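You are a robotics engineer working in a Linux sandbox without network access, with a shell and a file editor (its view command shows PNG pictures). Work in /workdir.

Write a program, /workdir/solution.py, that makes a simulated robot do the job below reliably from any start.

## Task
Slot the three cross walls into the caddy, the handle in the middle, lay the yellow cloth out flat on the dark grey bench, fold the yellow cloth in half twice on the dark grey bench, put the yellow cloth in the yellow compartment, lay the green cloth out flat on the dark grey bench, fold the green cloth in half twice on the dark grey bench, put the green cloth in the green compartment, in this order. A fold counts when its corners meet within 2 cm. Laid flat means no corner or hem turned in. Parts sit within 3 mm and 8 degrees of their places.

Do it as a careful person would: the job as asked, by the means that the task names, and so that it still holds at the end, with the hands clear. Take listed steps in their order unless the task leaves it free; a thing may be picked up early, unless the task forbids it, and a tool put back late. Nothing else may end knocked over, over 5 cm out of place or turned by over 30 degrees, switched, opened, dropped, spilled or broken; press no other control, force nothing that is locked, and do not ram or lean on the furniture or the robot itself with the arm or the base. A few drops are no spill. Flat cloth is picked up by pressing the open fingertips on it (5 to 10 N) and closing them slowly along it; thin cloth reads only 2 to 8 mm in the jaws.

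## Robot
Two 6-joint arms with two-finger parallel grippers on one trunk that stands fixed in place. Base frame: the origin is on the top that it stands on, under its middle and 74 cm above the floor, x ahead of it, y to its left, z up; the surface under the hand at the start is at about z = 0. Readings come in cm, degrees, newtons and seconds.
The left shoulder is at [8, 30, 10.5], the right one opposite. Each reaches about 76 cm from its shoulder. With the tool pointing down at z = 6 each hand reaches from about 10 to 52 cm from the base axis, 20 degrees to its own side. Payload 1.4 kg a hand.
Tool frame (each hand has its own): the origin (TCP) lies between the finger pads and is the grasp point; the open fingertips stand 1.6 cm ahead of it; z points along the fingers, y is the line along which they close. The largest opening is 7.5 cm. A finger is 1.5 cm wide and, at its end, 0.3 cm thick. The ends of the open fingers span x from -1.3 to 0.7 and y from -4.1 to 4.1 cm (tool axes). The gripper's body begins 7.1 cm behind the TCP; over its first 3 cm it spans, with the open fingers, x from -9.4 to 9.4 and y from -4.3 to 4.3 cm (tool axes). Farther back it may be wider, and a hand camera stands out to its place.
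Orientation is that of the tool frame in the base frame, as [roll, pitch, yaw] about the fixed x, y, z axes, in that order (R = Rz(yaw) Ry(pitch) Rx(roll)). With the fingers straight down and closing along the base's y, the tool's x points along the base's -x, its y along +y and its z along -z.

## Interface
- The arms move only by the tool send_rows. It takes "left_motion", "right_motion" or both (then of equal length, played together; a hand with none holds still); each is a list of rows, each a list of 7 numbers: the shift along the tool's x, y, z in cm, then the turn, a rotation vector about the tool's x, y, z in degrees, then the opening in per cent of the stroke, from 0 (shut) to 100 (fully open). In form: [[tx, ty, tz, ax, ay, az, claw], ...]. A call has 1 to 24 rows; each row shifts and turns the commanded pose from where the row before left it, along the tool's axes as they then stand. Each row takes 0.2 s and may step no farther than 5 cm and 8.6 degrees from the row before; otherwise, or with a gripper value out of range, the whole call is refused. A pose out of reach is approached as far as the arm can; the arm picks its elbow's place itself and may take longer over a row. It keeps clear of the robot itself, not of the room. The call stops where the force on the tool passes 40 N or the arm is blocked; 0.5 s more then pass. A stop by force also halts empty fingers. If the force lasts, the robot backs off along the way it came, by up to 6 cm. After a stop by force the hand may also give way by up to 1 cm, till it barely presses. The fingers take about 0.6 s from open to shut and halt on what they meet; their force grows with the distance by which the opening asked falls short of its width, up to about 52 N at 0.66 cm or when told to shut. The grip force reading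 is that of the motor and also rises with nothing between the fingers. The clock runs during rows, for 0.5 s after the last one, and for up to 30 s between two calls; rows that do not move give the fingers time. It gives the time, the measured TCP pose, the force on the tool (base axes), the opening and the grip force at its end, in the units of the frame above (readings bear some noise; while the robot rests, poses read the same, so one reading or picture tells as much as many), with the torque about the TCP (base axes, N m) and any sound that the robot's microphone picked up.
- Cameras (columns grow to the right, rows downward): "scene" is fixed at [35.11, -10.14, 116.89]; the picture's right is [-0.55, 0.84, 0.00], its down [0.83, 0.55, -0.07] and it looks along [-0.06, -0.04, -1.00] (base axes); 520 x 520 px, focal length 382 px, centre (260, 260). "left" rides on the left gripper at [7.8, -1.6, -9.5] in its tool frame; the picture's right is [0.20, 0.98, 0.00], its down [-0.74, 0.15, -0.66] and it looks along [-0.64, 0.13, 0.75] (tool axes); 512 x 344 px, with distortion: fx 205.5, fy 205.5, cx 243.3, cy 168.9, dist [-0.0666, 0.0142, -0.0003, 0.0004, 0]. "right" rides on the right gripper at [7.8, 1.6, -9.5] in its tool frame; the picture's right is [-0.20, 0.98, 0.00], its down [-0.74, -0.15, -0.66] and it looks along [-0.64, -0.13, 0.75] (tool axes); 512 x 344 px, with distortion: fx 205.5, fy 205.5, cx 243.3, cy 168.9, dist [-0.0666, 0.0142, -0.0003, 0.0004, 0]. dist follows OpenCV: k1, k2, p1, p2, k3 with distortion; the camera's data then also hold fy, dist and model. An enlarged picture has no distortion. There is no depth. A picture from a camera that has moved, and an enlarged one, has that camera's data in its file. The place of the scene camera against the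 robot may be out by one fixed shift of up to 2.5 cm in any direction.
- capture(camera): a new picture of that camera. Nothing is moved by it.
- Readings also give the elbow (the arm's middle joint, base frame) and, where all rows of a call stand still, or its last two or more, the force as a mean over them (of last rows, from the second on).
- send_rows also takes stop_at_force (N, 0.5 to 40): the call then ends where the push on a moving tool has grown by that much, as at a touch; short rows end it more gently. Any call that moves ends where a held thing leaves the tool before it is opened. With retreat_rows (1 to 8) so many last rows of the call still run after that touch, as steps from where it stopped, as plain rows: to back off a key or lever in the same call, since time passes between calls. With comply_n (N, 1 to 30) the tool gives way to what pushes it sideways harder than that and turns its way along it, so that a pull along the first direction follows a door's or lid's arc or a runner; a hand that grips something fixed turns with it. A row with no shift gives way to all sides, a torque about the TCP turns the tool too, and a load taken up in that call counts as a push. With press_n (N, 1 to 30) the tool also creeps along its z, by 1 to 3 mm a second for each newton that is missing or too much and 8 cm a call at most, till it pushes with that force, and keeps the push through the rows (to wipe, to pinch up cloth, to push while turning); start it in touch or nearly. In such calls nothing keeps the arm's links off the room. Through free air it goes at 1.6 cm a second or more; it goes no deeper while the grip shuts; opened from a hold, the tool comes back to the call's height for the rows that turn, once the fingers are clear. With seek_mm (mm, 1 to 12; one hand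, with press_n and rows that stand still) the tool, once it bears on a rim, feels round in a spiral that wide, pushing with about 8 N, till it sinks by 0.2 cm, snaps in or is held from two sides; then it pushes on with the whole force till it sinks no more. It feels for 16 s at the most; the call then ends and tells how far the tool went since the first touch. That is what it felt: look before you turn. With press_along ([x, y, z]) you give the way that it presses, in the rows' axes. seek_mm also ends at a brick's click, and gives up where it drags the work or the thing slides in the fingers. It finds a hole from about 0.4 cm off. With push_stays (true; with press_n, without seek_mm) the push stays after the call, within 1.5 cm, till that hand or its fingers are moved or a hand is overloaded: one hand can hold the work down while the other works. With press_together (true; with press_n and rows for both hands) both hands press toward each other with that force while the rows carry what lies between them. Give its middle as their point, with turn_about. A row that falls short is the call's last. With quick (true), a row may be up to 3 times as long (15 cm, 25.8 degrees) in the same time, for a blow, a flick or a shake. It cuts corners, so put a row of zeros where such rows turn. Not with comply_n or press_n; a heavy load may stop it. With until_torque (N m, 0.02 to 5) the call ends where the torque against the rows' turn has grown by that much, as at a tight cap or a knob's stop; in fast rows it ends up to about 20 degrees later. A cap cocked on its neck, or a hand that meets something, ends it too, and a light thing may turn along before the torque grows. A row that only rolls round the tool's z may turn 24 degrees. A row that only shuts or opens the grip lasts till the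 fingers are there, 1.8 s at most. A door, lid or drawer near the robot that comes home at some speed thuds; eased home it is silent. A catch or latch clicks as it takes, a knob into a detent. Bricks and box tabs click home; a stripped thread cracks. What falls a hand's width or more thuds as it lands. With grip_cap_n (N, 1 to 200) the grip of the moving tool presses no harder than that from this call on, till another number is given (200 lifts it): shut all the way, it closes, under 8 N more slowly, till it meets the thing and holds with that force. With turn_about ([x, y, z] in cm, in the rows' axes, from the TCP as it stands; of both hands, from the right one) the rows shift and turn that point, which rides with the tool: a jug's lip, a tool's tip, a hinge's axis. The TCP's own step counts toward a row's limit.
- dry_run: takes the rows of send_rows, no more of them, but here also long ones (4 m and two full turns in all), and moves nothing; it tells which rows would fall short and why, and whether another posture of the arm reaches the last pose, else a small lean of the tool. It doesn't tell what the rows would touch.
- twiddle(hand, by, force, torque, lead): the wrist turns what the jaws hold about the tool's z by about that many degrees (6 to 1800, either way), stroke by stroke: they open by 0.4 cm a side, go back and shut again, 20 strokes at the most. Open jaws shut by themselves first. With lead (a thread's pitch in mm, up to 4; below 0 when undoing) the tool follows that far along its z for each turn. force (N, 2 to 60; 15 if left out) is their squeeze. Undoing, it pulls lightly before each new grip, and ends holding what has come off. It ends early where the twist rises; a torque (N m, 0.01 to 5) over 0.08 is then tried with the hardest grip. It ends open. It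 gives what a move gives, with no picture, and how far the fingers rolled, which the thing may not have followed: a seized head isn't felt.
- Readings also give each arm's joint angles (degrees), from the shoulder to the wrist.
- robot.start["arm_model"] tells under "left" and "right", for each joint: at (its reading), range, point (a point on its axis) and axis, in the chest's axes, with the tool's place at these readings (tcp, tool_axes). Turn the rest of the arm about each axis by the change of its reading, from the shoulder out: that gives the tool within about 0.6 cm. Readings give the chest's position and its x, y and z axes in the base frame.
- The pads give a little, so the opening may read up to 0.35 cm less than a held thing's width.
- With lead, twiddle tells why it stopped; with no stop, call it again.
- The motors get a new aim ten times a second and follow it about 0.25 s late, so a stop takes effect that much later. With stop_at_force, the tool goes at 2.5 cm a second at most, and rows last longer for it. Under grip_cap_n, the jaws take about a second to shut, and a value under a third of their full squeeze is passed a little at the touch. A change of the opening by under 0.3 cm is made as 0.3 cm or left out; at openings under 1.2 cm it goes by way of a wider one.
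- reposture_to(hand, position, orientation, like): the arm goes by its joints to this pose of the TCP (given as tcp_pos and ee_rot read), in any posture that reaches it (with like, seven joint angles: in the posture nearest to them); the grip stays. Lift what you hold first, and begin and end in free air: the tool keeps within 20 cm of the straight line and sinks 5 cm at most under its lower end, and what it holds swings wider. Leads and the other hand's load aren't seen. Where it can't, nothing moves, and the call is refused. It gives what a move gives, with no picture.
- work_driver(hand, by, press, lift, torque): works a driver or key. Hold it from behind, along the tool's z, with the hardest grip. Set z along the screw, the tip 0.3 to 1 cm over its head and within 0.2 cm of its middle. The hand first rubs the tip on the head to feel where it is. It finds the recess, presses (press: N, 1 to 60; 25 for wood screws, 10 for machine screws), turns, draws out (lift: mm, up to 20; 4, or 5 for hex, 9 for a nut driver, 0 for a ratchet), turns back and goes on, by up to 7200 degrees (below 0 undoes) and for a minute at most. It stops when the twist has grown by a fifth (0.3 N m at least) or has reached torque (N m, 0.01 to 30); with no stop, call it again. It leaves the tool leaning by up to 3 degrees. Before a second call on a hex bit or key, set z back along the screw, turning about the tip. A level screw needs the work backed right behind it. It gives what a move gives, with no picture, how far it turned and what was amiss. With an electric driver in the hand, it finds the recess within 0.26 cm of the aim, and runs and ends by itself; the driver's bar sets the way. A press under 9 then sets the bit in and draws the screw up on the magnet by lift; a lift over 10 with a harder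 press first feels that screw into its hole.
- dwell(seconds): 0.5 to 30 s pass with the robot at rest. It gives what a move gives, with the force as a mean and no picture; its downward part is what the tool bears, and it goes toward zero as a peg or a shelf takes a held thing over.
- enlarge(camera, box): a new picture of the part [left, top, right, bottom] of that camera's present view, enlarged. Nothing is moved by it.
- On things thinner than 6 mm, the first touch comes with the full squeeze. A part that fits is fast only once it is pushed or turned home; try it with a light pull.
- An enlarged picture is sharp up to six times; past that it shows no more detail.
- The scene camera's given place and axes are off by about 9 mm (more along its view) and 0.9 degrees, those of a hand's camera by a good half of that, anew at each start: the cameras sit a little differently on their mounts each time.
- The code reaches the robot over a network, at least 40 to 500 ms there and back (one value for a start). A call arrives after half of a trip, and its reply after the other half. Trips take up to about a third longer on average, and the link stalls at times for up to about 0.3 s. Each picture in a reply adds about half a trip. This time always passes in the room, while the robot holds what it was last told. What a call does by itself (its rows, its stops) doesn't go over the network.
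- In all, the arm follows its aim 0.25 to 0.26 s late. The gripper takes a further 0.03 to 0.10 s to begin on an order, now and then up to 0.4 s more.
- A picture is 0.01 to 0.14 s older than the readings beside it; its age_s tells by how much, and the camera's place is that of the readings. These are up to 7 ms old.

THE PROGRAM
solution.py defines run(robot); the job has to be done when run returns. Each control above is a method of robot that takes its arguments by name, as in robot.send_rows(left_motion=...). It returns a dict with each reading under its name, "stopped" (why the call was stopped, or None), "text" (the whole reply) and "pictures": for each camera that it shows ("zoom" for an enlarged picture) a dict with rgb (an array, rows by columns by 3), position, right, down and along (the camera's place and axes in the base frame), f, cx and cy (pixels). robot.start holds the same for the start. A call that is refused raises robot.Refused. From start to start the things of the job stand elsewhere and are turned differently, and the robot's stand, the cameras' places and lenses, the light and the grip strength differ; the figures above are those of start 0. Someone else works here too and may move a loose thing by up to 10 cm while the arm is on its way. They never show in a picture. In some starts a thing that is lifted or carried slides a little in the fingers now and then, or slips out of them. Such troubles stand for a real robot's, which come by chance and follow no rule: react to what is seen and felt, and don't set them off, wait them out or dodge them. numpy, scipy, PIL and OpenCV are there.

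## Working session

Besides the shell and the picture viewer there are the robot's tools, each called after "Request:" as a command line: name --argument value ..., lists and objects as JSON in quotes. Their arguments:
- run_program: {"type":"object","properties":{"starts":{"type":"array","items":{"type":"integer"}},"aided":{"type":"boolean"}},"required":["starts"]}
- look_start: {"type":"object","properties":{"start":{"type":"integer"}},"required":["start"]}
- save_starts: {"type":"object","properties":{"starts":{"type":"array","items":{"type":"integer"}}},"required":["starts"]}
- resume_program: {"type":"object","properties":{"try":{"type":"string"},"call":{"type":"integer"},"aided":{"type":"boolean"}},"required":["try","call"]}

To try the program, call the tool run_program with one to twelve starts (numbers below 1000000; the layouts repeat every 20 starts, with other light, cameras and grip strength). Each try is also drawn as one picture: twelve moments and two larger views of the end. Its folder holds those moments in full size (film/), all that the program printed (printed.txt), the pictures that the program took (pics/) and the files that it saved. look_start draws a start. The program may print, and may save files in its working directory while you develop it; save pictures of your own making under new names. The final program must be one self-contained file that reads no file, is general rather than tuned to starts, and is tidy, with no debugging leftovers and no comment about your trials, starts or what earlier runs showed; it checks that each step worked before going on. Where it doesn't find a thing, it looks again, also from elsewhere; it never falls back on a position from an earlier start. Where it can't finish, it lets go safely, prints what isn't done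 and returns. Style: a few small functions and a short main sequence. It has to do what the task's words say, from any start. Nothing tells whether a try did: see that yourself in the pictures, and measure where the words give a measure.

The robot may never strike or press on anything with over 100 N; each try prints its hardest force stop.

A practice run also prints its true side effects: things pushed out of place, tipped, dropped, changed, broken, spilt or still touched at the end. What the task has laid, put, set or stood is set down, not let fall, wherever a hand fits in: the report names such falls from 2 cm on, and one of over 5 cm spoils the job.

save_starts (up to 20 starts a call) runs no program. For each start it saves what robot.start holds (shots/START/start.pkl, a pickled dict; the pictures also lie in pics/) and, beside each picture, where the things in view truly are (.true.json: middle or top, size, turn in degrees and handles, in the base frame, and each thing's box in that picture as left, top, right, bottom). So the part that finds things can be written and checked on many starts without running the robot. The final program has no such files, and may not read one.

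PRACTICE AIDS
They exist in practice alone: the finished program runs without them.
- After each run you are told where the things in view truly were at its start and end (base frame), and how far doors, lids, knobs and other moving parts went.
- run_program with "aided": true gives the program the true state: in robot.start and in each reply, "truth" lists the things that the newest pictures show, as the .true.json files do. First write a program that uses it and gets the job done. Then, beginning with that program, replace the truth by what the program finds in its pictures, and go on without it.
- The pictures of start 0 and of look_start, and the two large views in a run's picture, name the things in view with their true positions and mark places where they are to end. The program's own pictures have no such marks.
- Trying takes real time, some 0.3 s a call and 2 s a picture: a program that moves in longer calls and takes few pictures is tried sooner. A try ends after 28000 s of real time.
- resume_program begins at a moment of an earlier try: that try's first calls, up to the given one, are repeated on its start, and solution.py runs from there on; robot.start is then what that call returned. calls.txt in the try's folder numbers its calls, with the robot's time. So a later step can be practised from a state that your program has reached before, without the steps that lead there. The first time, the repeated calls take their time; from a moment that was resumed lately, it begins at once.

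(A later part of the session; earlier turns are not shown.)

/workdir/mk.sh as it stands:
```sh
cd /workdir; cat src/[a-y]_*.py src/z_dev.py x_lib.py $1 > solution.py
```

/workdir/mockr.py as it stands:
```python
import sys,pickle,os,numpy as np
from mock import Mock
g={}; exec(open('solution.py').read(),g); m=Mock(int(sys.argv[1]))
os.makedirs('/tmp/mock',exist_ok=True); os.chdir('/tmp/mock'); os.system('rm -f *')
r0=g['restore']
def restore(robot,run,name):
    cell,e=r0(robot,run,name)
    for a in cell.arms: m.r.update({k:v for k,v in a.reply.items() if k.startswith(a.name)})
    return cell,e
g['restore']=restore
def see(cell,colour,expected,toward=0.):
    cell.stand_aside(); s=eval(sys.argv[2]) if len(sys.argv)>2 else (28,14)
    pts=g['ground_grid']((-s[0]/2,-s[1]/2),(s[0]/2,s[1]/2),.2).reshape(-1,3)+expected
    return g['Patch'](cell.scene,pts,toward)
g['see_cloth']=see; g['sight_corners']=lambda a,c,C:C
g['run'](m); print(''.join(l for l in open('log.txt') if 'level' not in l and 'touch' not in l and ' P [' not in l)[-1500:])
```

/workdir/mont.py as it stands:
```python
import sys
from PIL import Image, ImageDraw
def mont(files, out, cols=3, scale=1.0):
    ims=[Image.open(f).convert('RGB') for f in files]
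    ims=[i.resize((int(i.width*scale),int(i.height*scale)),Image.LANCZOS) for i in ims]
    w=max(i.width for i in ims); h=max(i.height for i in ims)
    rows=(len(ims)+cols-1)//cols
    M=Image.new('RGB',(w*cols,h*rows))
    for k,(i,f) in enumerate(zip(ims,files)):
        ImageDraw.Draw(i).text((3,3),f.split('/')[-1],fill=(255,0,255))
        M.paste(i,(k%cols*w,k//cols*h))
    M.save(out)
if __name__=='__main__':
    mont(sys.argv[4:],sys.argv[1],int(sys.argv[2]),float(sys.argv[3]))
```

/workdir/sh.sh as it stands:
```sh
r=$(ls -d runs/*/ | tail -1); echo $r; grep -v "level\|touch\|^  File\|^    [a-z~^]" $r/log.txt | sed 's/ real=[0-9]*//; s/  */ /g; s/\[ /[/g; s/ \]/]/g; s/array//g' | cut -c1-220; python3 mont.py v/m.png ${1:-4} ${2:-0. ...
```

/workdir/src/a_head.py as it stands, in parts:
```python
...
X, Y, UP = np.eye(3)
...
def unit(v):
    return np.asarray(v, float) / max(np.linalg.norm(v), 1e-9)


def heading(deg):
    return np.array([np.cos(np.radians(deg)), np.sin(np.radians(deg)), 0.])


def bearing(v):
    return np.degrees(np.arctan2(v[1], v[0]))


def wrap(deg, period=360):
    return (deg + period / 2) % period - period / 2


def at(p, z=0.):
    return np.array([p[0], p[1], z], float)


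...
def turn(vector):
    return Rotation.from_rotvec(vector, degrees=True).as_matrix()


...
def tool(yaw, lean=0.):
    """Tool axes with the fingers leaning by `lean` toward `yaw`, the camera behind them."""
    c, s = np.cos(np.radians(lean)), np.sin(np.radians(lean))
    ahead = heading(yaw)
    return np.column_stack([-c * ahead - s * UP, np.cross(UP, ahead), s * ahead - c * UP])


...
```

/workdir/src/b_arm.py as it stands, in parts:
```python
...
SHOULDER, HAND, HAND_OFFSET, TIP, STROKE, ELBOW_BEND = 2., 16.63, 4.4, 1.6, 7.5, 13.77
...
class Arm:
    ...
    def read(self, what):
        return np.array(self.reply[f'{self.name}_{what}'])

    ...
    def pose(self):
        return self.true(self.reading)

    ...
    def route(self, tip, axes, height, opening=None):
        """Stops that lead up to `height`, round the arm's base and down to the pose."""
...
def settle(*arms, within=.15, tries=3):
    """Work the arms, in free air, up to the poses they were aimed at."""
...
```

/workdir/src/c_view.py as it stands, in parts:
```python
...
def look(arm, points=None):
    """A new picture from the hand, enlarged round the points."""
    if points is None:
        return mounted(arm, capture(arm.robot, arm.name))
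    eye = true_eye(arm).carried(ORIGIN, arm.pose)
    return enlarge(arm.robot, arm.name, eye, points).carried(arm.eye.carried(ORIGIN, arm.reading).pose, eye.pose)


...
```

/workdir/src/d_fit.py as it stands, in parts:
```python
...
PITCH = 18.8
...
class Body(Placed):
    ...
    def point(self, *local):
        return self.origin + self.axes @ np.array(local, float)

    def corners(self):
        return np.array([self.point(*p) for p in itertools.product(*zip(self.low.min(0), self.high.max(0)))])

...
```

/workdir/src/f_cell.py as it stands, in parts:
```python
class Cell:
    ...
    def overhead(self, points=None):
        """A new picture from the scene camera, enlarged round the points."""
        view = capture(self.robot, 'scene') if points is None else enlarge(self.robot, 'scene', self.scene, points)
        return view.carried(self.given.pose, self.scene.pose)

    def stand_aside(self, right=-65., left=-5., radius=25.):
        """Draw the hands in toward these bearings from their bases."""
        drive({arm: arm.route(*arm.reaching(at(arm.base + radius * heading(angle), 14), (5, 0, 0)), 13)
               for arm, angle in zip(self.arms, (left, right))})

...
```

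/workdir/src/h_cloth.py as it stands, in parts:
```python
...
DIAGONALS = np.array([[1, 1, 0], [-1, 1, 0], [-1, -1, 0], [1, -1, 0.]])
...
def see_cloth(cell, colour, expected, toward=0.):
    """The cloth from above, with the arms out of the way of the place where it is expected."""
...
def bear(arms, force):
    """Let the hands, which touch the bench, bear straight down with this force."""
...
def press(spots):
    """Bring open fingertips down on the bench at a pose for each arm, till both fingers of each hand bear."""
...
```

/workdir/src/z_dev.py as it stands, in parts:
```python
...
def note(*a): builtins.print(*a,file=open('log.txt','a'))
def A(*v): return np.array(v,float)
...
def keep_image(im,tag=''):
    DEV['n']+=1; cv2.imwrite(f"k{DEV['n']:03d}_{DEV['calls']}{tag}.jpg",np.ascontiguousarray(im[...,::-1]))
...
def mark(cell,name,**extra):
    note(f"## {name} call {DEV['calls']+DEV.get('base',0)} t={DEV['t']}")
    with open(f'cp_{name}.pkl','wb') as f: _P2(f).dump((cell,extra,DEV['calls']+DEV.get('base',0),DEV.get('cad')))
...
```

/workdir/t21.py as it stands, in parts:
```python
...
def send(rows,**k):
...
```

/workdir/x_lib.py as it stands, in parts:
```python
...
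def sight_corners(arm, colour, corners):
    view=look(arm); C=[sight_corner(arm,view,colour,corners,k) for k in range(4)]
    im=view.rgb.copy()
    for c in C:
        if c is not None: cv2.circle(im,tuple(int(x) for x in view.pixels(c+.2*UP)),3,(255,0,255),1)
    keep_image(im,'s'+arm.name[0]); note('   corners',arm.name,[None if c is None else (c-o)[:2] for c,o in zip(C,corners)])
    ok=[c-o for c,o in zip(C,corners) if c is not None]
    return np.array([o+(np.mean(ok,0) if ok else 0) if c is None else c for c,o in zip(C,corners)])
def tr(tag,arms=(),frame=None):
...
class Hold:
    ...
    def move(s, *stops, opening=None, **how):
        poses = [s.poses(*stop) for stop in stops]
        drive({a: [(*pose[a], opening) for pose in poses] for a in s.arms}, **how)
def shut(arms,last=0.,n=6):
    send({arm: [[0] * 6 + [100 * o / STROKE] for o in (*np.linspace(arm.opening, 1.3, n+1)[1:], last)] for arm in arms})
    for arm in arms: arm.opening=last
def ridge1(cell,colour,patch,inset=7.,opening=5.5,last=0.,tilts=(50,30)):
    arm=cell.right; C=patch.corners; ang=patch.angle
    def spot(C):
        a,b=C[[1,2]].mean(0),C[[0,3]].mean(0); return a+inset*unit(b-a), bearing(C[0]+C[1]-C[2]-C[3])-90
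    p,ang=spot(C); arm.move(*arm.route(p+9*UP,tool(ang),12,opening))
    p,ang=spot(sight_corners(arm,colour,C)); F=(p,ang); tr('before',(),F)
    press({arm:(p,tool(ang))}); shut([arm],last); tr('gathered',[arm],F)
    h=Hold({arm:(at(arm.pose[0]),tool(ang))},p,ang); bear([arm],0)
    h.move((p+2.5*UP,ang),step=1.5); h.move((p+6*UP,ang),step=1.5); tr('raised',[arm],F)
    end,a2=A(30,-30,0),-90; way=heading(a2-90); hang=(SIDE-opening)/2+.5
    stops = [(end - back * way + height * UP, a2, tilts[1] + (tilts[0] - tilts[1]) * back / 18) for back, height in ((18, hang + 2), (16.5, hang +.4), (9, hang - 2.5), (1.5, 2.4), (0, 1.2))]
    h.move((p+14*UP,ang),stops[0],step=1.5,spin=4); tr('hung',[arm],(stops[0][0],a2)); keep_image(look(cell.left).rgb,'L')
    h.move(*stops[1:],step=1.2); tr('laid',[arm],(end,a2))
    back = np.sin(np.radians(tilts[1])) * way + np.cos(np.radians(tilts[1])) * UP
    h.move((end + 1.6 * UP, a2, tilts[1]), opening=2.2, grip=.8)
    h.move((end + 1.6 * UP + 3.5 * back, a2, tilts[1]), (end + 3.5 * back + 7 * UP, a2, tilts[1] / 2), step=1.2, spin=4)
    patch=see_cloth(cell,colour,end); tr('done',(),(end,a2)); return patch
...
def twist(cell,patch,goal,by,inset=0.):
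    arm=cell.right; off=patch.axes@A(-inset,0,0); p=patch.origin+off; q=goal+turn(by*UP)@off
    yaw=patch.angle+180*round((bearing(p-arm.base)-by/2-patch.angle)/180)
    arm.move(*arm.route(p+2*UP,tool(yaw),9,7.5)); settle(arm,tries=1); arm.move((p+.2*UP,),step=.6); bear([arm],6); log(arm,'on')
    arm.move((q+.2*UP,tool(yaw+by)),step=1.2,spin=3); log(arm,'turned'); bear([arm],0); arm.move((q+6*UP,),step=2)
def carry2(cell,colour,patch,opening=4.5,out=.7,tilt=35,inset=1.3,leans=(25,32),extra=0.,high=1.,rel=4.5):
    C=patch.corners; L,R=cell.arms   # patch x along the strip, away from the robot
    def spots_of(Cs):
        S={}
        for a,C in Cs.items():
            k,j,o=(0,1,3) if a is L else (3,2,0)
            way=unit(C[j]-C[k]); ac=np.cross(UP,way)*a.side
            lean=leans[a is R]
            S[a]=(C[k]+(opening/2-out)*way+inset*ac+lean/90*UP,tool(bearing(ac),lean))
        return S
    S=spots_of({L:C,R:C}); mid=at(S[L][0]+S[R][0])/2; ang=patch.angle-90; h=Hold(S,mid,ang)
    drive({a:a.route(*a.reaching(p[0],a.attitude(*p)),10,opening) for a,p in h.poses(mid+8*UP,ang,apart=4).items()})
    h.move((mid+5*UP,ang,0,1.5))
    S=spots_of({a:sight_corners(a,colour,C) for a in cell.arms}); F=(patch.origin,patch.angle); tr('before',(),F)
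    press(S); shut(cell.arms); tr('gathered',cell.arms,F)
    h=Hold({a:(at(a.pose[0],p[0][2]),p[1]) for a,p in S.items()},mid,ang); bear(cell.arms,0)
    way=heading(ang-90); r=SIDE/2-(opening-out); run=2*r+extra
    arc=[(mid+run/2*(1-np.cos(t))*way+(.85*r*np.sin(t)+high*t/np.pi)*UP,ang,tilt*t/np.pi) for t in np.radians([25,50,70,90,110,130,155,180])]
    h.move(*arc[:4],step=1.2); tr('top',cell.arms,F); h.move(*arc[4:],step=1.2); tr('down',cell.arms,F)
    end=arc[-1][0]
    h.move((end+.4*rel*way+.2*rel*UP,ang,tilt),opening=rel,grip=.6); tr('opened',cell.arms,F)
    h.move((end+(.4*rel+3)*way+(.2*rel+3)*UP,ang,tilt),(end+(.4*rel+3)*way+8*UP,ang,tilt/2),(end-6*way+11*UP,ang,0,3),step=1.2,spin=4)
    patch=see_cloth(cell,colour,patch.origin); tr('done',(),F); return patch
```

View /workdir/v/m.png

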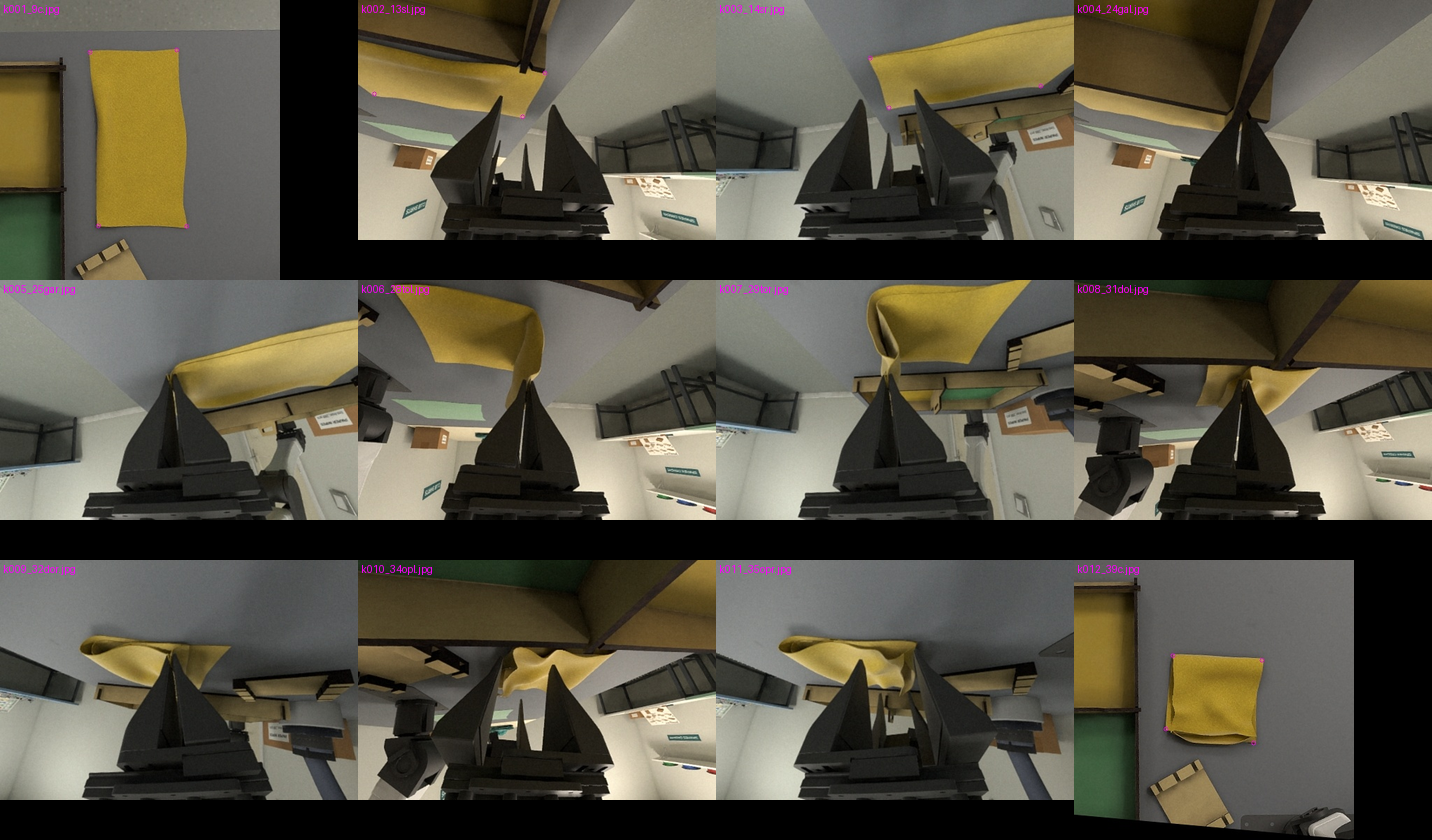

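```bash
cd /workdir && cat >> x_lib.py <<'E'
def put_nose(cell,colour,patch,opening=5.5,inner=4.,tilt=35,side=0.):
    arm=cell.right; C=patch.corners; F=(patch.origin,patch.angle)
    def spot(C):
        way=np.cross(UP,unit(C[0]-C[3]))   # from the nose into the cloth
        return C[[0,3]].mean(0)+(inner-opening/2)*way+side*unit(C[0]-C[3]), bearing(C[3]-C[0])
    p,ang=spot(C); arm.move(*arm.route(p+7*UP,tool(ang+180),12,opening))
    sight_corners(arm,colour,C); tr('before',(),F)
    press({arm:(p+.1*UP,tool(ang+180))}); keep_image(look(arm).rgb,'p'); shut([arm]); tr('gathered',[arm],F)
    h=Hold({arm:(at(arm.pose[0]),tool(ang+180))},p,ang+180); bear([arm],0); ang+=180
    way=heading(ang-90)
    h.move((p+3*UP,ang,5),(p+9*UP-1*way,ang,15),(p+17*UP-1*way,ang,20),step=1.5); tr('raised',[arm],F)
    mid=cell.caddy.point((1 if colour == 'yellow' else -1) * PITCH / 2, 0, .5); a2=wrap(bearing(cell.caddy.axes[:, 0]),180); way=heading(a2-90); G=(mid,a2+90+180)
    hang=14.3-inner; 
    h.move((mid-5*way+17*UP,a2,20),step=2,spin=4); settle(arm,tries=1); tr('over',[arm],G)
    h.move((mid-5*way+(hang+2)*UP,a2,30),(mid-3*way+(hang)*UP,a2,tilt),(mid+1*way+(hang-3)*UP,a2,tilt),(mid+4*way+2.5*UP,a2,tilt),(mid+4.5*way+1.5*UP,a2,tilt),step=1.2); tr('laid',[arm],G)
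    end=mid+4.5*way+2*UP; back = np.sin(np.radians(tilt)) * way + np.cos(np.radians(tilt)) * UP
    h.move((end,a2,tilt),opening=2.5,grip=.8); h.move((end+4*back,a2,tilt),(end+4*back+6*UP,a2,tilt/2),step=1.2)
    cell.stand_aside(); keep_image(cell.overhead(cell.caddy.corners()).rgb,'e'); tr('END',(),G)
E
cat > e19.py <<'E'
def run(robot):
    cell,extra=restore(robot,'041_start9','twice'); colour=DEV['colour']='yellow'; DEV['v']=0
    try:
        p=extra['p']; R=cell.right
        R.move(*R.route(A(27,-30,6),tool(90,30),12,7.5)); keep_image(look(R,p.origin+9*DIAGONALS).rgb,'z')
        put_nose(cell,colour,p)
    except Exception: note(traceback.format_exc())
E
bash mk.sh e19.py && python3 mockr.py 9 | tail -5
```

```text
(no output)
```

Request:
resume_program --try "041_start9" --call 196 --aided true

```text
start 9: the program ran to its end; ended at 390 s after 31 calls; force stops 0; side effects: none; picture: runs/042_start9/film.png
truly, at the start (base frame, cm): end wall middle [23.6, -17.8, 2.3], turned -176.0 degrees; handle wall middle [23.4, -14.6, 3.6], turned -176.0 degrees; end wall middle [23.2, -11.4, 2.3], turned -176.0 degrees; yellow cloth middle [38.0, -60.6, 0.0], its own corners [[48.3, -78.5, 0.1], [53.4, -51.4, -3.7], [28.5, -43.4, 0.1], [21.0, -70.5, 0.1]], 100% lying open; dark grey bench top [13.5, -29.0, 0.0], turned 90.0 degrees; yellow compartment top [35.4, 5.5, 0.5], turned 90.0 degrees; green cloth middle [13.1, -61.0, 0.1], its own corners [[27.7, -75.6, 0.1], [27.8, -47.5, 0.2], [-0.6, -46.9, 0.1], [-0.7, -75.0, 0.1]], 100% lying open; green compartment top [16.6, 5.5, 0.5], turned 90.0 degrees; wall rest middle [23.4, -14.6, 0.8], turned 94.0 degrees; cloth caddy middle [26.0, 5.5, 2.0], turned 90.0 degrees
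truly, at the end (base frame, cm): end wall middle [44.8, 5.4, 2.3], turned -90.0 degrees; handle wall middle [26.0, 5.5, 3.6], turned -90.0 degrees; end wall middle [7.2, 5.4, 2.3], turned -90.0 degrees; yellow cloth middle [36.1, 7.0, 2.1], its own corners [[34.3, 8.8, 0.6], [34.9, 13.9, 0.6], [27.9, 10.4, 0.6], [36.6, 7.0, 0.8]], 25% lying open; dark grey bench top [13.5, -29.0, 0.0], turned 90.0 degrees; yellow compartment top [35.4, 5.5, 0.5], turned 90.0 degrees; green cloth middle [13.1, -61.0, 0.0], its own corners [[27.7, -75.6, 0.1], [27.7, -47.4, 0.1], [-0.6, -46.9, 0.1], [-0.7, -75.1, 0.1]], 100% lying open; green compartment top [16.6, 5.5, 0.5], turned 90.0 degrees; cloth caddy middle [26.0, 5.5, 2.0], turned 90.0 degrees; wall rest middle [11.3, -12.4, 0.8], turned 119.0 degrees
```

```bash
cd /workdir && bash sh.sh 4 0.75
```

```text
runs/042_start9/
 corners right [([-0.16, 0.15]), ([-1.8 , 0.82]), None, None]
 before w [] d [0.4 0.9 1.8 1.8 1.8 1.9] P [-6.5 -6.9 0.2] [-5.1 -6.7 1.4] [-5.3 -7. 1.5] [-6.2 -6.1 0.1]
 gathered w [0.92] d [0.5 1. 1.8 1.9 1.9 2.1] P [-4.3 -7.8 0.2] [-3.1 -7.5 1.6] [-3.3 -7.9 1.7] [-4.1 -6.9 0.1]
 raised w [0.84] d [1.9 3.9 4.3 4.5 7.2 7.7] P [2.1 0.4 0.9] [0.5 0.6 1.9] [2. -4.5 6.8] [3.7 -1.4 4.]
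 over w [0.88] d [3.9 4.1 6.4 7. 8.8 9.5] P [-4.3 -0.7 0.6] [-7.6 1.3 0.6] [-7.4 -5.1 7.6] [-2.9 -0.7 4.5]
 laid w [0.88] d [2.9 4.9 6.6 6.8 7.9 9.3] P [-3.3 -1.1 0.6] [-8.1 -0.3 0.6] [-4.8 -7.5 0.6] [-1.5 1.2 0.8]
 END w [] d [2.9 5.1 6.6 7.1 7.8 9.3] P [-3.3 -1.1 0.6] [-8.4 -0.5 0.6] [-4.9 -7.5 0.6] [-1.5 1.2 0.8]
```

View /workdir/v/m.png

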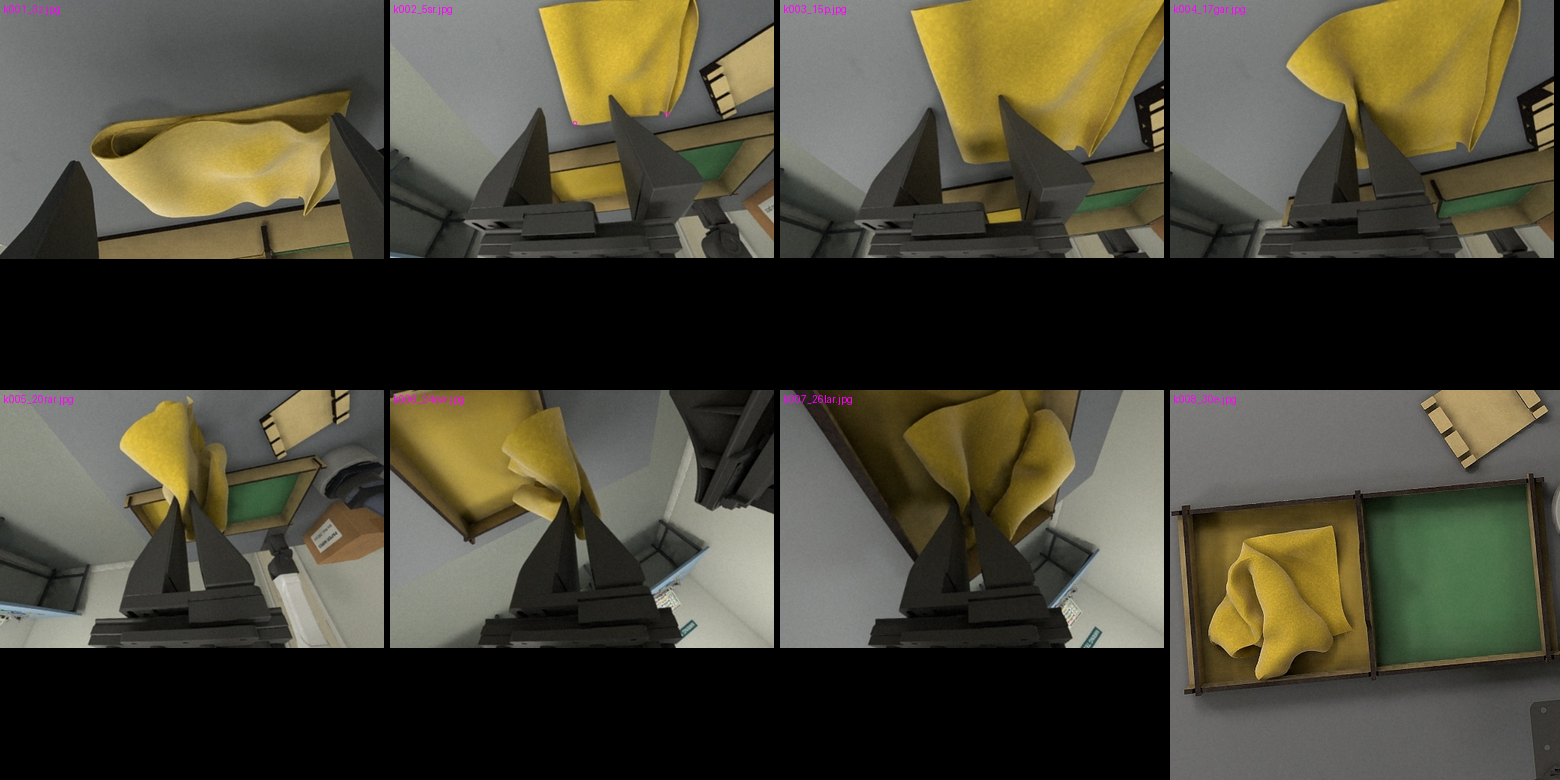

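```bash
cd /workdir && cat >> x_lib.py <<'E'
def put_drag(cell,colour,patch,arm,opening=5.5,inner=4.,tilt=45,high=6.5):
    C=patch.corners; F=(patch.origin,patch.angle)   # patch x toward the nose
    way=np.cross(unit(C[0]-C[3]),UP); p=C[[0,3]].mean(0)-(inner-opening/2)*way; ang=bearing(way)+90; yaw=ang+180
    arm.move(*arm.route(p+3*UP,tool(yaw),10,opening)); tr('before',(),F)
    press({arm:(p+.1*UP,tool(yaw))}); shut([arm]); tr('gathered',[arm],F)
    h=Hold({arm:(at(arm.pose[0]),tool(yaw))},p,ang); bear([arm],0)
    mid=cell.caddy.point((1 if colour == 'yellow' else -1) * PITCH / 2, 0, .5); a2=wrap(bearing(cell.caddy.axes[:, 0]),180)+180; way=heading(a2-90); G=(mid,a2-90)
    h.move((p+2*UP,ang,tilt/3),(at(mid-14*way,high),a2,tilt),step=1.2,spin=4); tr('raised',[arm],G)
    h.move((at(mid-5*way,high),a2,tilt),step=1.2); tr('over',[arm],G)
    h.move((at(mid+0*way,4),a2,tilt),(at(mid+5*way,2.5),a2,tilt),step=1.2); tr('laid',[arm],G)
    end=at(mid+5*way,2.5); back = np.sin(np.radians(tilt)) * way + np.cos(np.radians(tilt)) * UP
    h.move((end,a2,tilt),opening=3,grip=.8); h.move((end+4*back,a2,tilt),(end+2*back+9*UP,a2,tilt/2),step=1.2)
    cell.stand_aside(); keep_image(cell.overhead(cell.caddy.corners()).rgb,'e'); tr('END',(),G)
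E
cat > e19.py <<'E'
def run(robot):
    cell,extra=restore(robot,'041_start9','twice'); colour=DEV['colour']='yellow'; DEV['v']=0
    try:
        p=extra['p']; twist(cell,p,A(35,-19,0),90-p.angle)
        p=see_cloth(cell,colour,A(35,-19,0),90); mark(cell,'turned',p=p)
        put_drag(cell,colour,p,cell.left)
    except Exception: note(traceback.format_exc())
E
bash mk.sh e19.py && python3 mockr.py 9 "(14,14)" | tail -5
```

```text
  on r t=9.0 c=4 real=0 tip=[ 26.48 -15.76  -1.05] d=[-1.    0.13 -1.25] dR=[-0.4  0.8  2. ] F=[-1.1  3.  -2.4] w=7.5
  turned r t=17.2 c=6 real=0 tip=[ 33.39 -18.27  -0.43] d=[-1.61  0.73 -0.63] dR=[1.5 1.9 1.9] F=[-1.1  3.  -2.4] w=7.5
## turned call 206 t=28.0
```

Request:
resume_program --try "041_start9" --call 196 --aided true

```text
start 9: the program ran to its end; ended at 403 s after 38 calls; force stops 0; side effects: none; picture: runs/043_start9/film.png
truly, at the start (base frame, cm): end wall middle [23.6, -17.8, 2.3], turned -176.0 degrees; handle wall middle [23.4, -14.6, 3.6], turned -176.0 degrees; end wall middle [23.2, -11.4, 2.3], turned -176.0 degrees; yellow cloth middle [38.0, -60.6, 0.0], its own corners [[48.3, -78.5, 0.1], [53.4, -51.4, -3.7], [28.5, -43.4, 0.1], [21.0, -70.5, 0.1]], 100% lying open; dark grey bench top [13.5, -29.0, 0.0], turned 90.0 degrees; yellow compartment top [35.4, 5.5, 0.5], turned 90.0 degrees; green cloth middle [13.1, -61.0, 0.1], its own corners [[27.7, -75.6, 0.1], [27.8, -47.5, 0.2], [-0.6, -46.9, 0.1], [-0.7, -75.0, 0.1]], 100% lying open; green compartment top [16.6, 5.5, 0.5], turned 90.0 degrees; wall rest middle [23.4, -14.6, 0.8], turned 94.0 degrees; cloth caddy middle [26.0, 5.5, 2.0], turned 90.0 degrees
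truly, at the end (base frame, cm): end wall middle [44.9, 6.6, 2.3], turned -88.0 degrees; handle wall middle [26.1, 6.2, 3.6], turned -88.0 degrees; end wall middle [7.3, 5.6, 2.3], turned -89.0 degrees; yellow cloth middle [34.3, 7.2, 1.1], its own corners [[39.2, -1.8, 0.7], [38.4, -0.8, 2.0], [39.9, 1.6, 0.6], [38.4, -1.3, 0.6]], 27% lying open; dark grey bench top [13.5, -29.0, 0.0], turned 90.0 degrees; yellow compartment top [35.5, 6.4, 0.5], turned 91.0 degrees; green cloth middle [13.1, -61.0, 0.0], its own corners [[27.7, -75.6, 0.1], [27.7, -47.4, 0.1], [-0.6, -46.9, 0.1], [-0.7, -75.1, 0.1]], 100% lying open; green compartment top [16.7, 5.9, 0.5], turned 91.0 degrees; cloth caddy middle [26.1, 6.2, 2.0], turned 91.0 degrees; wall rest middle [11.3, -12.4, 0.8], turned 119.0 degrees
```

```bash
cd /workdir && bash sh.sh 3 0.75
```

```text
runs/043_start9/
 on r t=345.8 c=4 tip=[27.24 -16.05 0.28] d=[-0.23 -0.16 0.08] dR=[-0.3 0.3 -0.2] F=[-0.7 0.2 8.] w=7.52
 turned r t=354.0 c=6 tip=[34.05 -19.84 0.38] d=[-0.95 -0.84 0.18] dR=[-1.9 1.7 -1.2] F=[0.7 1.2 6.6] w=7.48
 see yellow at [34.5 -19.22] 80.7 size [14.64 14.76] area 193 TRUE open 0.27 top 2.6 d [0.3 0.9 1.9 2. 2. 2.2] corners [40.4 -26.5 0.2] [40.5 -25.3 1.7] [40.7 -25.5 1.9] [39.6 -26. 0.1]
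## turned call 207 t=364.5
 before w [] d [0.3 0.9 1.9 2. 2. 2.2] P [-6.2 -7. 0.2] [-5. -6.9 1.7] [-5.2 -7.1 1.9] [-5.9 -6.1 0.1]
 gathered w [0.24] d [0.9 1.5 1.8 2.6 2.8 3.2] P [-5.2 -6.5 0.2] [-5.1 -6.3 1.7] [-2.4 -6.6 0.1] [-4.8 -5.6 0.1]
 raised w [0.24] d [0.9 1.4 1.4 2.7 2.7 3.2] P [-24.6 -2. 0.2] [-24.4 -1.4 1.4] [-22.2 -3.3 0.1] [-24. -1.3 0.1]
 over w [0.24] d [0.6 0.9 1. 4.1 4.2 4.2] P [-16.3 -3. 0.1] [-16. -2.3 0.7] [-12.5 -4.6 0.7] [-15.8 -2.3 0.1]
 laid w [0.24] d [0.9 1.4 1.8 3.3 3.5 3.5] P [-8.3 -3.3 0.7] [-7.5 -2.4 2.] [-5. -4.4 0.6] [-7.8 -2.6 0.6]
 END w [] d [0.9 1.5 1.8 3.2 3.3 3.5] P [-8.2 -3.6 0.7] [-7.2 -2.8 2.] [-4.8 -4.3 0.6] [-7.7 -2.8 0.6]
```

View /workdir/v/m.png

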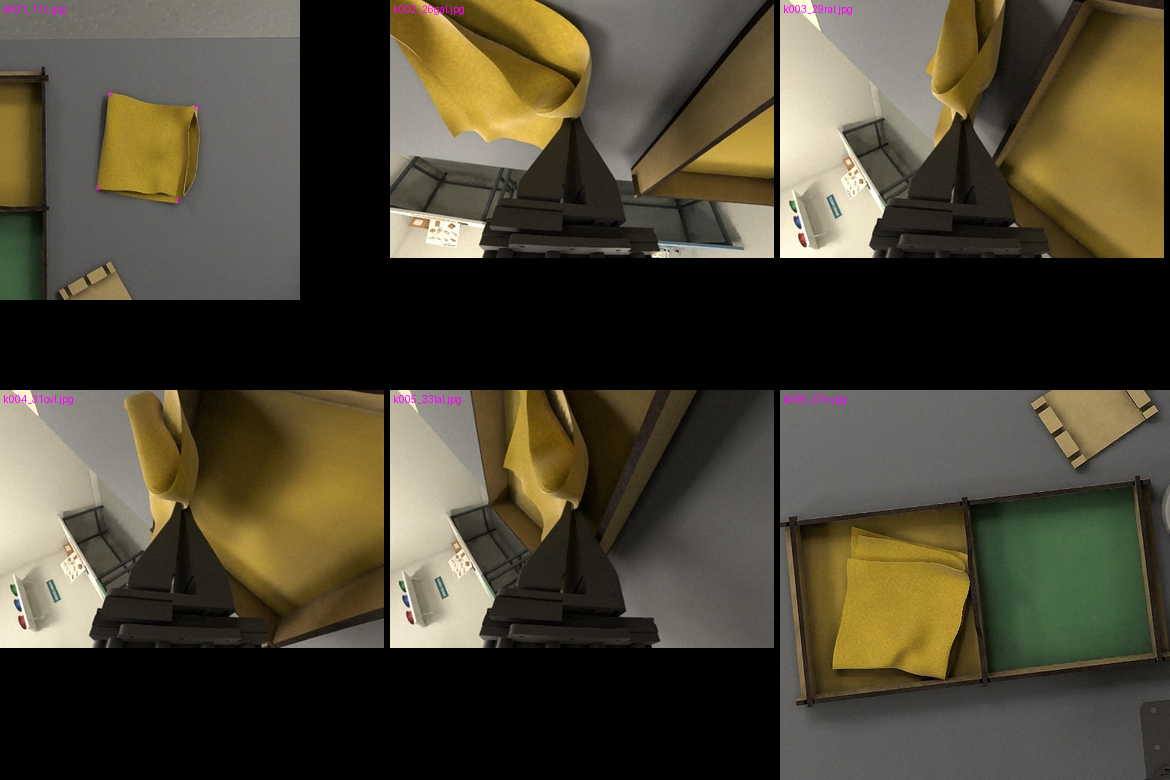

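```bash
cd /workdir && python3 - <<'E'
s=open('x_lib.py').read()
s=s.replace('''def ridge1(''','''def sweep(arms,way,last=0.,share=1.):
    "shut while the finger on the `way` side stays where it is"
    rows={}
    for a in arms:
        tip,axes=a.aim; o=a.opening
        rows[a]=a.rows([(tip+share*(o-w)/2*way,axes,w) for w in np.linspace(o,1.2,11)[1:]])
        rows[a]+=a.rows([(tip+share*(o-.7)/2*way,axes,last)]*2)
    send(rows)
def ridge1(''')
s=s.replace("extra=0.,high=1.,rel=4.5):","extra=0.,high=1.,rel=4.5,last=0.,share=1.):")
s=s.replace("press(S); shut(cell.arms); tr('gathered',cell.arms,F)\n    h=Hold({a:(at(a.pose[0],p[0][2]),p[1]) for a,p in S.items()},mid,ang); bear(cell.arms,0)\n    way=heading(ang-90);",
"way=heading(ang-90); press(S); sweep(cell.arms,way,last,share); tr('gathered',cell.arms[1:],F); mid=at(sum(a.pose[0] for a in cell.arms)/2); note('   mid',(mid-F[0])@turn(F[1]*UP),[a.width for a in cell.arms])\n    h=Hold({a:(at(a.pose[0],p[0][2]),p[1]) for a,p in S.items()},mid,ang); bear(cell.arms,0)\n   ")
s=s.replace("tr('top',cell.arms,F); h.move(*arc[4:],step=1.2); tr('down',cell.arms,F)","tr('top',cell.arms[1:],F); h.move(*arc[4:],step=1.2); tr('down',cell.arms[1:],F)").replace("grip=.6); tr('opened',cell.arms,F)","grip=.6); tr('opened',cell.arms[1:],F)")
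s=s.replace("way=np.cross(unit(C[0]-C[3]),UP); p=C[[0,3]].mean(0)-(inner-opening/2)*way; ang=bearing(way)+90; yaw=ang+180","way=np.cross(unit(C[0]-C[3]),UP); p=C[[0,3]].mean(0)-(inner-opening/2)*way; ang=bearing(way)+90; yaw=ang+180")
s=s.replace("press({arm:(p+.1*UP,tool(yaw))}); shut([arm]); tr('gathered',[arm],F)\n","press({arm:(p+.1*UP,tool(yaw))}); sweep([arm],-way); tr('gathered',[arm],F); p=at(arm.pose[0])\n")
s=s.replace("h.move((at(mid+0*way,4),a2,tilt),(at(mid+5*way,2.5),a2,tilt),step=1.2); tr('laid',[arm],G)\n    end=at(mid+5*way,2.5)","h.move((at(mid+0*way,4),a2,tilt/2),(at(mid+4*way,2.5),a2,0),step=1.2); tr('laid',[arm],G); tilt=0\n    end=at(mid+4*way,2.5)")
s=s.replace("h.move((end,a2,tilt),opening=3,grip=.8); h.move((end+4*back,a2,tilt),(end+2*back+9*UP,a2,tilt/2),step=1.2)","h.move((end+.7*way+.5*UP,a2,tilt),opening=3,grip=.8); h.move((end+.7*way+9*UP,a2,tilt/2),step=1.2)")
open('x_lib.py','w').write(s)
E
cat > e19.py <<'E'
def run(robot):
    cell,extra=restore(robot,'041_start9','turned'); colour=DEV['colour']='yellow'; DEV['v']=0
    try:
        p=carry2(cell,colour,extra['p'],tilt=12,leans=(25,31),extra=1.,high=1.5,last=.4); mark(cell,'twice',p=p)
        twist(cell,p,A(35,-19,0),90-p.angle)
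        p=see_cloth(cell,colour,A(35,-19,0),90); mark(cell,'turned',p=p)
        put_drag(cell,colour,p,cell.right,tilt=10)
    except Exception: note(traceback.format_exc())
E
bash mk.sh e19.py && python3 mockr.py 9 "(14,14)" | tail -7
```

```text
   mid [7.9 1.  0. ] [0.39999999999999997, 0.39999999999999997]
## twice call 193 t=49.2
  on r t=58.2 c=32 real=1 tip=[ 33.84 -15.89  -1.5 ] d=[ 0.23  0.17 -1.7 ] dR=[0.5 1.3 0.4] F=[-0.1  1.6 -2.1] w=7.5
  turned r t=65.8 c=34 real=1 tip=[ 35.05 -18.23  -0.64] d=[ 0.05  0.77 -0.84] dR=[2.8 1.  0.4] F=[-0.1  1.6 -2.1] w=7.5
## turned call 203 t=76.6
```

Request:
resume_program --try "041_start9" --call 165 --aided true

```text
start 9: the program ran to its end; ended at 313 s after 20 calls; force stops 0; side effects: yellow cloth is still touched; picture: runs/044_start9/film.png
truly, at the start (base frame, cm): end wall middle [23.6, -17.8, 2.3], turned -176.0 degrees; handle wall middle [23.4, -14.6, 3.6], turned -176.0 degrees; end wall middle [23.2, -11.4, 2.3], turned -176.0 degrees; yellow cloth middle [38.0, -60.6, 0.0], its own corners [[48.3, -78.5, 0.1], [53.4, -51.4, -3.7], [28.5, -43.4, 0.1], [21.0, -70.5, 0.1]], 100% lying open; dark grey bench top [13.5, -29.0, 0.0], turned 90.0 degrees; yellow compartment top [35.4, 5.5, 0.5], turned 90.0 degrees; green cloth middle [13.1, -61.0, 0.1], its own corners [[27.7, -75.6, 0.1], [27.8, -47.5, 0.2], [-0.6, -46.9, 0.1], [-0.7, -75.0, 0.1]], 100% lying open; green compartment top [16.6, 5.5, 0.5], turned 90.0 degrees; wall rest middle [23.4, -14.6, 0.8], turned 94.0 degrees; cloth caddy middle [26.0, 5.5, 2.0], turned 90.0 degrees
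truly, at the end (base frame, cm): end wall middle [44.8, 5.4, 2.3], turned -90.0 degrees; handle wall middle [26.0, 5.5, 3.6], turned -90.0 degrees; end wall middle [7.2, 5.4, 2.3], turned -90.0 degrees; yellow cloth middle [35.1, -16.2, 0.3], its own corners [[21.2, -23.0, 0.2], [45.5, -21.7, 0.4], [45.4, -22.2, 0.4], [21.2, -22.1, 0.1]], 46% lying open; dark grey bench top [13.5, -29.0, 0.0], turned 90.0 degrees; yellow compartment top [35.4, 5.5, 0.5], turned 90.0 degrees; green cloth middle [13.1, -61.0, 0.0], its own corners [[27.7, -75.6, 0.1], [27.7, -47.4, 0.1], [-0.6, -46.9, 0.1], [-0.7, -75.1, 0.1]], 100% lying open; green compartment top [16.6, 5.5, 0.5], turned 90.0 degrees; cloth caddy middle [26.0, 5.5, 2.0], turned 90.0 degrees; wall rest middle [11.3, -12.4, 0.8], turned 119.0 degrees
```

```bash
cd /workdir && bash sh.sh 5 0.65
```

```text
runs/044_start9/
 corners left [([0.08, -0.18]), None, ([0.21, 0.01]), ([-0.05, -0.45])]
 corners right [([-0.3 , -0.51]), ([-1.25, 0.73]), None, ([-0.19, -0.27])]
 before w [] d [0.2 0.8 27.9 28. 28.1 28.2] P [-14.2 -6.9 0.2] [14. -6.6 0.2] [13.8 -6.6 0.1] [-14.1 -6.1 0.1]
 STOP 18 stopped in row 12 (left hand): the held thing left the tool; the commanded pose is now the measured one
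Traceback (most recent call last):
<run_path>.Slipped: stopped in row 12 (left hand): the held thing left the tool; the commanded pose is now the measured one
```

View /workdir/v/m.png

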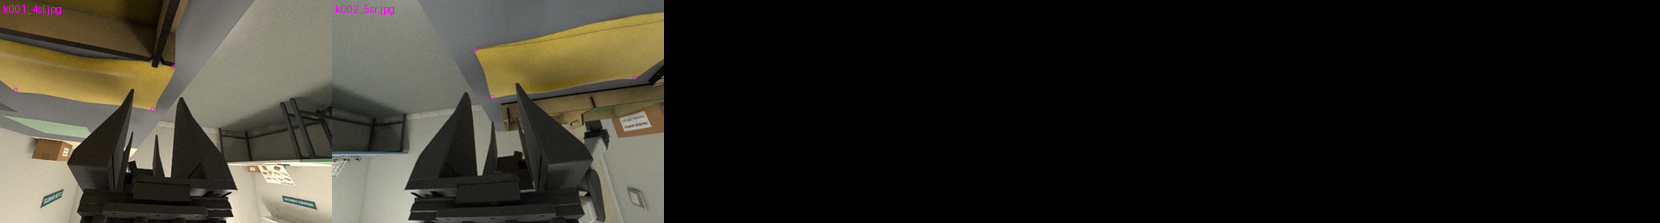

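```bash
cd /workdir && python3 - <<'E'
s=open('x_lib.py').read()
a=s.index('def sweep'); b=s.index('def ridge1')
s=s[:a]+'''def sweep(arms,way,last=0.,share=1.4):
    "shut while the finger on the `way` side stays where it is"
    rows={}
    for a in arms:
        tip,axes=a.aim; o=a.opening
        rows[a]=a.rows([(tip+((o-w)/2+(share-1)*min(o-w,1.5))*way,axes,w) for w in np.linspace(o,1.3,11)[1:]])
    try:
        send(rows); send({a:[[0]*6+[100*last/STROKE]] for a in arms})
    except Slipped: pass
    for a in arms: a.opening=last
'''+s[b:]
s=s.replace("last=0.,share=1.):","last=0.,share=1.4):")
open('x_lib.py','w').write(s)
E
bash mk.sh e19.py && python3 mockr.py 9 "(14,14)" | tail -3
```

```text
  turned r t=66.6 c=35 real=1 tip=[ 35.05 -18.23  -0.64] d=[ 0.05  0.77 -0.84] dR=[2.8 1.  0.4] F=[-0.1  1.6 -2.1] w=7.5
## turned call 204 t=77.4
```

Request:
resume_program --try "041_start9" --call 165 --aided true

```text
start 9: the program ran to its end; ended at 403 s after 69 calls; force stops 0; side effects: none; picture: runs/045_start9/film.png
truly, at the start (base frame, cm): end wall middle [23.6, -17.8, 2.3], turned -176.0 degrees; handle wall middle [23.4, -14.6, 3.6], turned -176.0 degrees; end wall middle [23.2, -11.4, 2.3], turned -176.0 degrees; yellow cloth middle [38.0, -60.6, 0.0], its own corners [[48.3, -78.5, 0.1], [53.4, -51.4, -3.7], [28.5, -43.4, 0.1], [21.0, -70.5, 0.1]], 100% lying open; dark grey bench top [13.5, -29.0, 0.0], turned 90.0 degrees; yellow compartment top [35.4, 5.5, 0.5], turned 90.0 degrees; green cloth middle [13.1, -61.0, 0.1], its own corners [[27.7, -75.6, 0.1], [27.8, -47.5, 0.2], [-0.6, -46.9, 0.1], [-0.7, -75.0, 0.1]], 100% lying open; green compartment top [16.6, 5.5, 0.5], turned 90.0 degrees; wall rest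 middle [23.4, -14.6, 0.8], turned 94.0 degrees; cloth caddy middle [26.0, 5.5, 2.0], turned 90.0 degrees
truly, at the end (base frame, cm): end wall middle [44.8, 5.4, 2.3], turned -90.0 degrees; handle wall middle [26.0, 5.5, 3.6], turned -90.0 degrees; end wall middle [7.2, 5.4, 2.3], turned -90.0 degrees; yellow cloth middle [36.1, 4.8, 0.8], its own corners [[43.9, -1.7, 0.7], [41.9, -1.9, 1.6], [43.4, 1.3, 0.7], [43.1, -1.6, 0.6]], 28% lying open; dark grey bench top [13.5, -29.0, 0.0], turned 90.0 degrees; yellow compartment top [35.4, 5.5, 0.5], turned 90.0 degrees; green cloth middle [13.1, -61.0, 0.0], its own corners [[27.7, -75.6, 0.1], [27.7, -47.4, 0.1], [-0.6, -46.9, 0.1], [-0.7, -75.1, 0.1]], 100% lying open; green compartment top [16.6, 5.5, 0.5], turned 90.0 degrees; cloth caddy middle [26.0, 5.5, 2.0], turned 90.0 degrees; wall rest middle [11.3, -12.4, 0.8], turned 119.0 degrees
```

```bash
cd /workdir && rm -f $(ls -d runs/*/ | tail -1)/k*s[lr].jpg; bash sh.sh 5 0.65
```

```text
runs/045_start9/
 corners left [([0.05, -0.16]), None, ([0.25, 0.05]), ([-0.05, -0.43])]
 corners right [([-0.3 , -0.51]), ([-1.23, 0.65]), None, ([-0.19, -0.27])]
 before w [] d [0.2 0.8 27.9 28. 28.1 28.2] P [-14.2 -6.9 0.2] [14. -6.6 0.2] [13.8 -6.6 0.1] [-14.1 -6.1 0.1]
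 gathered w [0.4] d [0.3 0.9 24. 24.1 24.1 24.2] P [-13. -7.7 0.2] [11.1 -6.1 0.3] [11. -6.4 0.3] [-13.1 -6.8 0.1]
 mid [10.85 0.35 0.] [0.52, 0.4]
 top w [0.4] d [0.9 12.5 16.8 16.9 21. 21.4] P [-13.4 -7.8 0.1] [0.5 -5.6 9.4] [5.4 2.4 1.1] [-13.4 -6.9 0.1]
 down w [0.4] d [0.9 3.5 4. 10. 13.4 13.9] P [-13.3 -7.9 0.1] [-10.5 -5.3 1.4] [-1.8 -0.3 1.9] [-13.3 -7. 0.1]
 opened w [4.48] d [1. 2.3 3.1 12.4 12.7 12.9] P [-13.3 -7.9 0.1] [-14.5 -5.3 1.2] [-2.5 -1. 1.5] [-13.3 -6.9 0.1]
 see yellow at [26.26 -16.07] 4.9 size [14.77 15.64] area 201 TRUE open 0.28 top 3.2 d [1. 2.3 3.1 12.4 12.7 12.9] corners [20.8 -24.4 0.1] [19.4 -21.8 1.2] [31.2 -17. 1.5] [20.7 -23.4 0.1]
 done w [] d [1. 2.3 3.1 12.4 12.7 12.9] P [-13.3 -7.9 0.1] [-14.5 -5.3 1.2] [-2.5 -1. 1.5] [-13.3 -6.9 0.1]
## twice call 197 t=335.6
 on r t=345.0 c=36 tip=[26.2 -16.11 0.3] d=[-0.05 -0.03 0.1] dR=[0.3 0.2 0.4] F=[-0.1 -0.1 8.] w=7.48
 turned r t=352.4 c=38 tip=[34.08 -19.15 0.33] d=[-0.92 -0.15 0.13] dR=[-0.2 1.9 -1.] F=[-4.4 -1.6 6.2] w=7.44
 see yellow at [34.56 -18.76] 82.6 size [14.81 15.42] area 201 TRUE open 0.29 top 2.9 d [0.9 2.3 3.1 12.8 13. 13.3] corners [41.5 -25.9 0.1] [38.7 -26.6 1.1] [35.5 -14. 1.3] [40.6 -25.7 0.1]
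## turned call 208 t=362.8
 before w [] d [0.9 2.3 3.1 12.8 13. 13.3] P [-6.2 -7.8 0.1] [-7.2 -5.1 1.1] [4.8 -0.3 1.3] [-6.1 -6.9 0.1]
 STOP 54 stopped in row 10 (right hand): the held thing left the tool; the commanded pose is now the measured one
 gathered w [1.2] d [1. 2.3 3. 12.5 12.7 13.1] P [-6.5 -7.5 0.2] [-7.5 -4.8 1.1] [4.3 0. 0.2] [-6.3 -6.6 0.1]
 raised w [0.36] d [0.8 2.1 2.6 8.4 9.8 10.5] P [-20.5 -8.9 0.2] [-21.8 -6.8 1.1] [-20. 0.8 4.1] [-20.5 -8.1 0.1]
 over w [0.36] d [0.9 1.5 2.3 3.1 3.3 3.8] P [-14.2 -8.3 0.1] [-14.9 -6.2 0.6] [-11.3 -7.3 1.4] [-14.1 -7.4 0.1]
 laid w [0.36] d [0.8 1.5 2.1 2.9 3. 3.7] P [-7.3 -8.5 0.7] [-7.6 -6.6 1.5] [-4.3 -8. 0.7] [-7.2 -7.7 0.6]
 END w [] d [0.8 1.6 2.2 2.9 3. 3.6] P [-7.2 -8.5 0.7] [-7.4 -6.5 1.6] [-4.2 -8. 0.7] [-7.1 -7.7 0.6]
```

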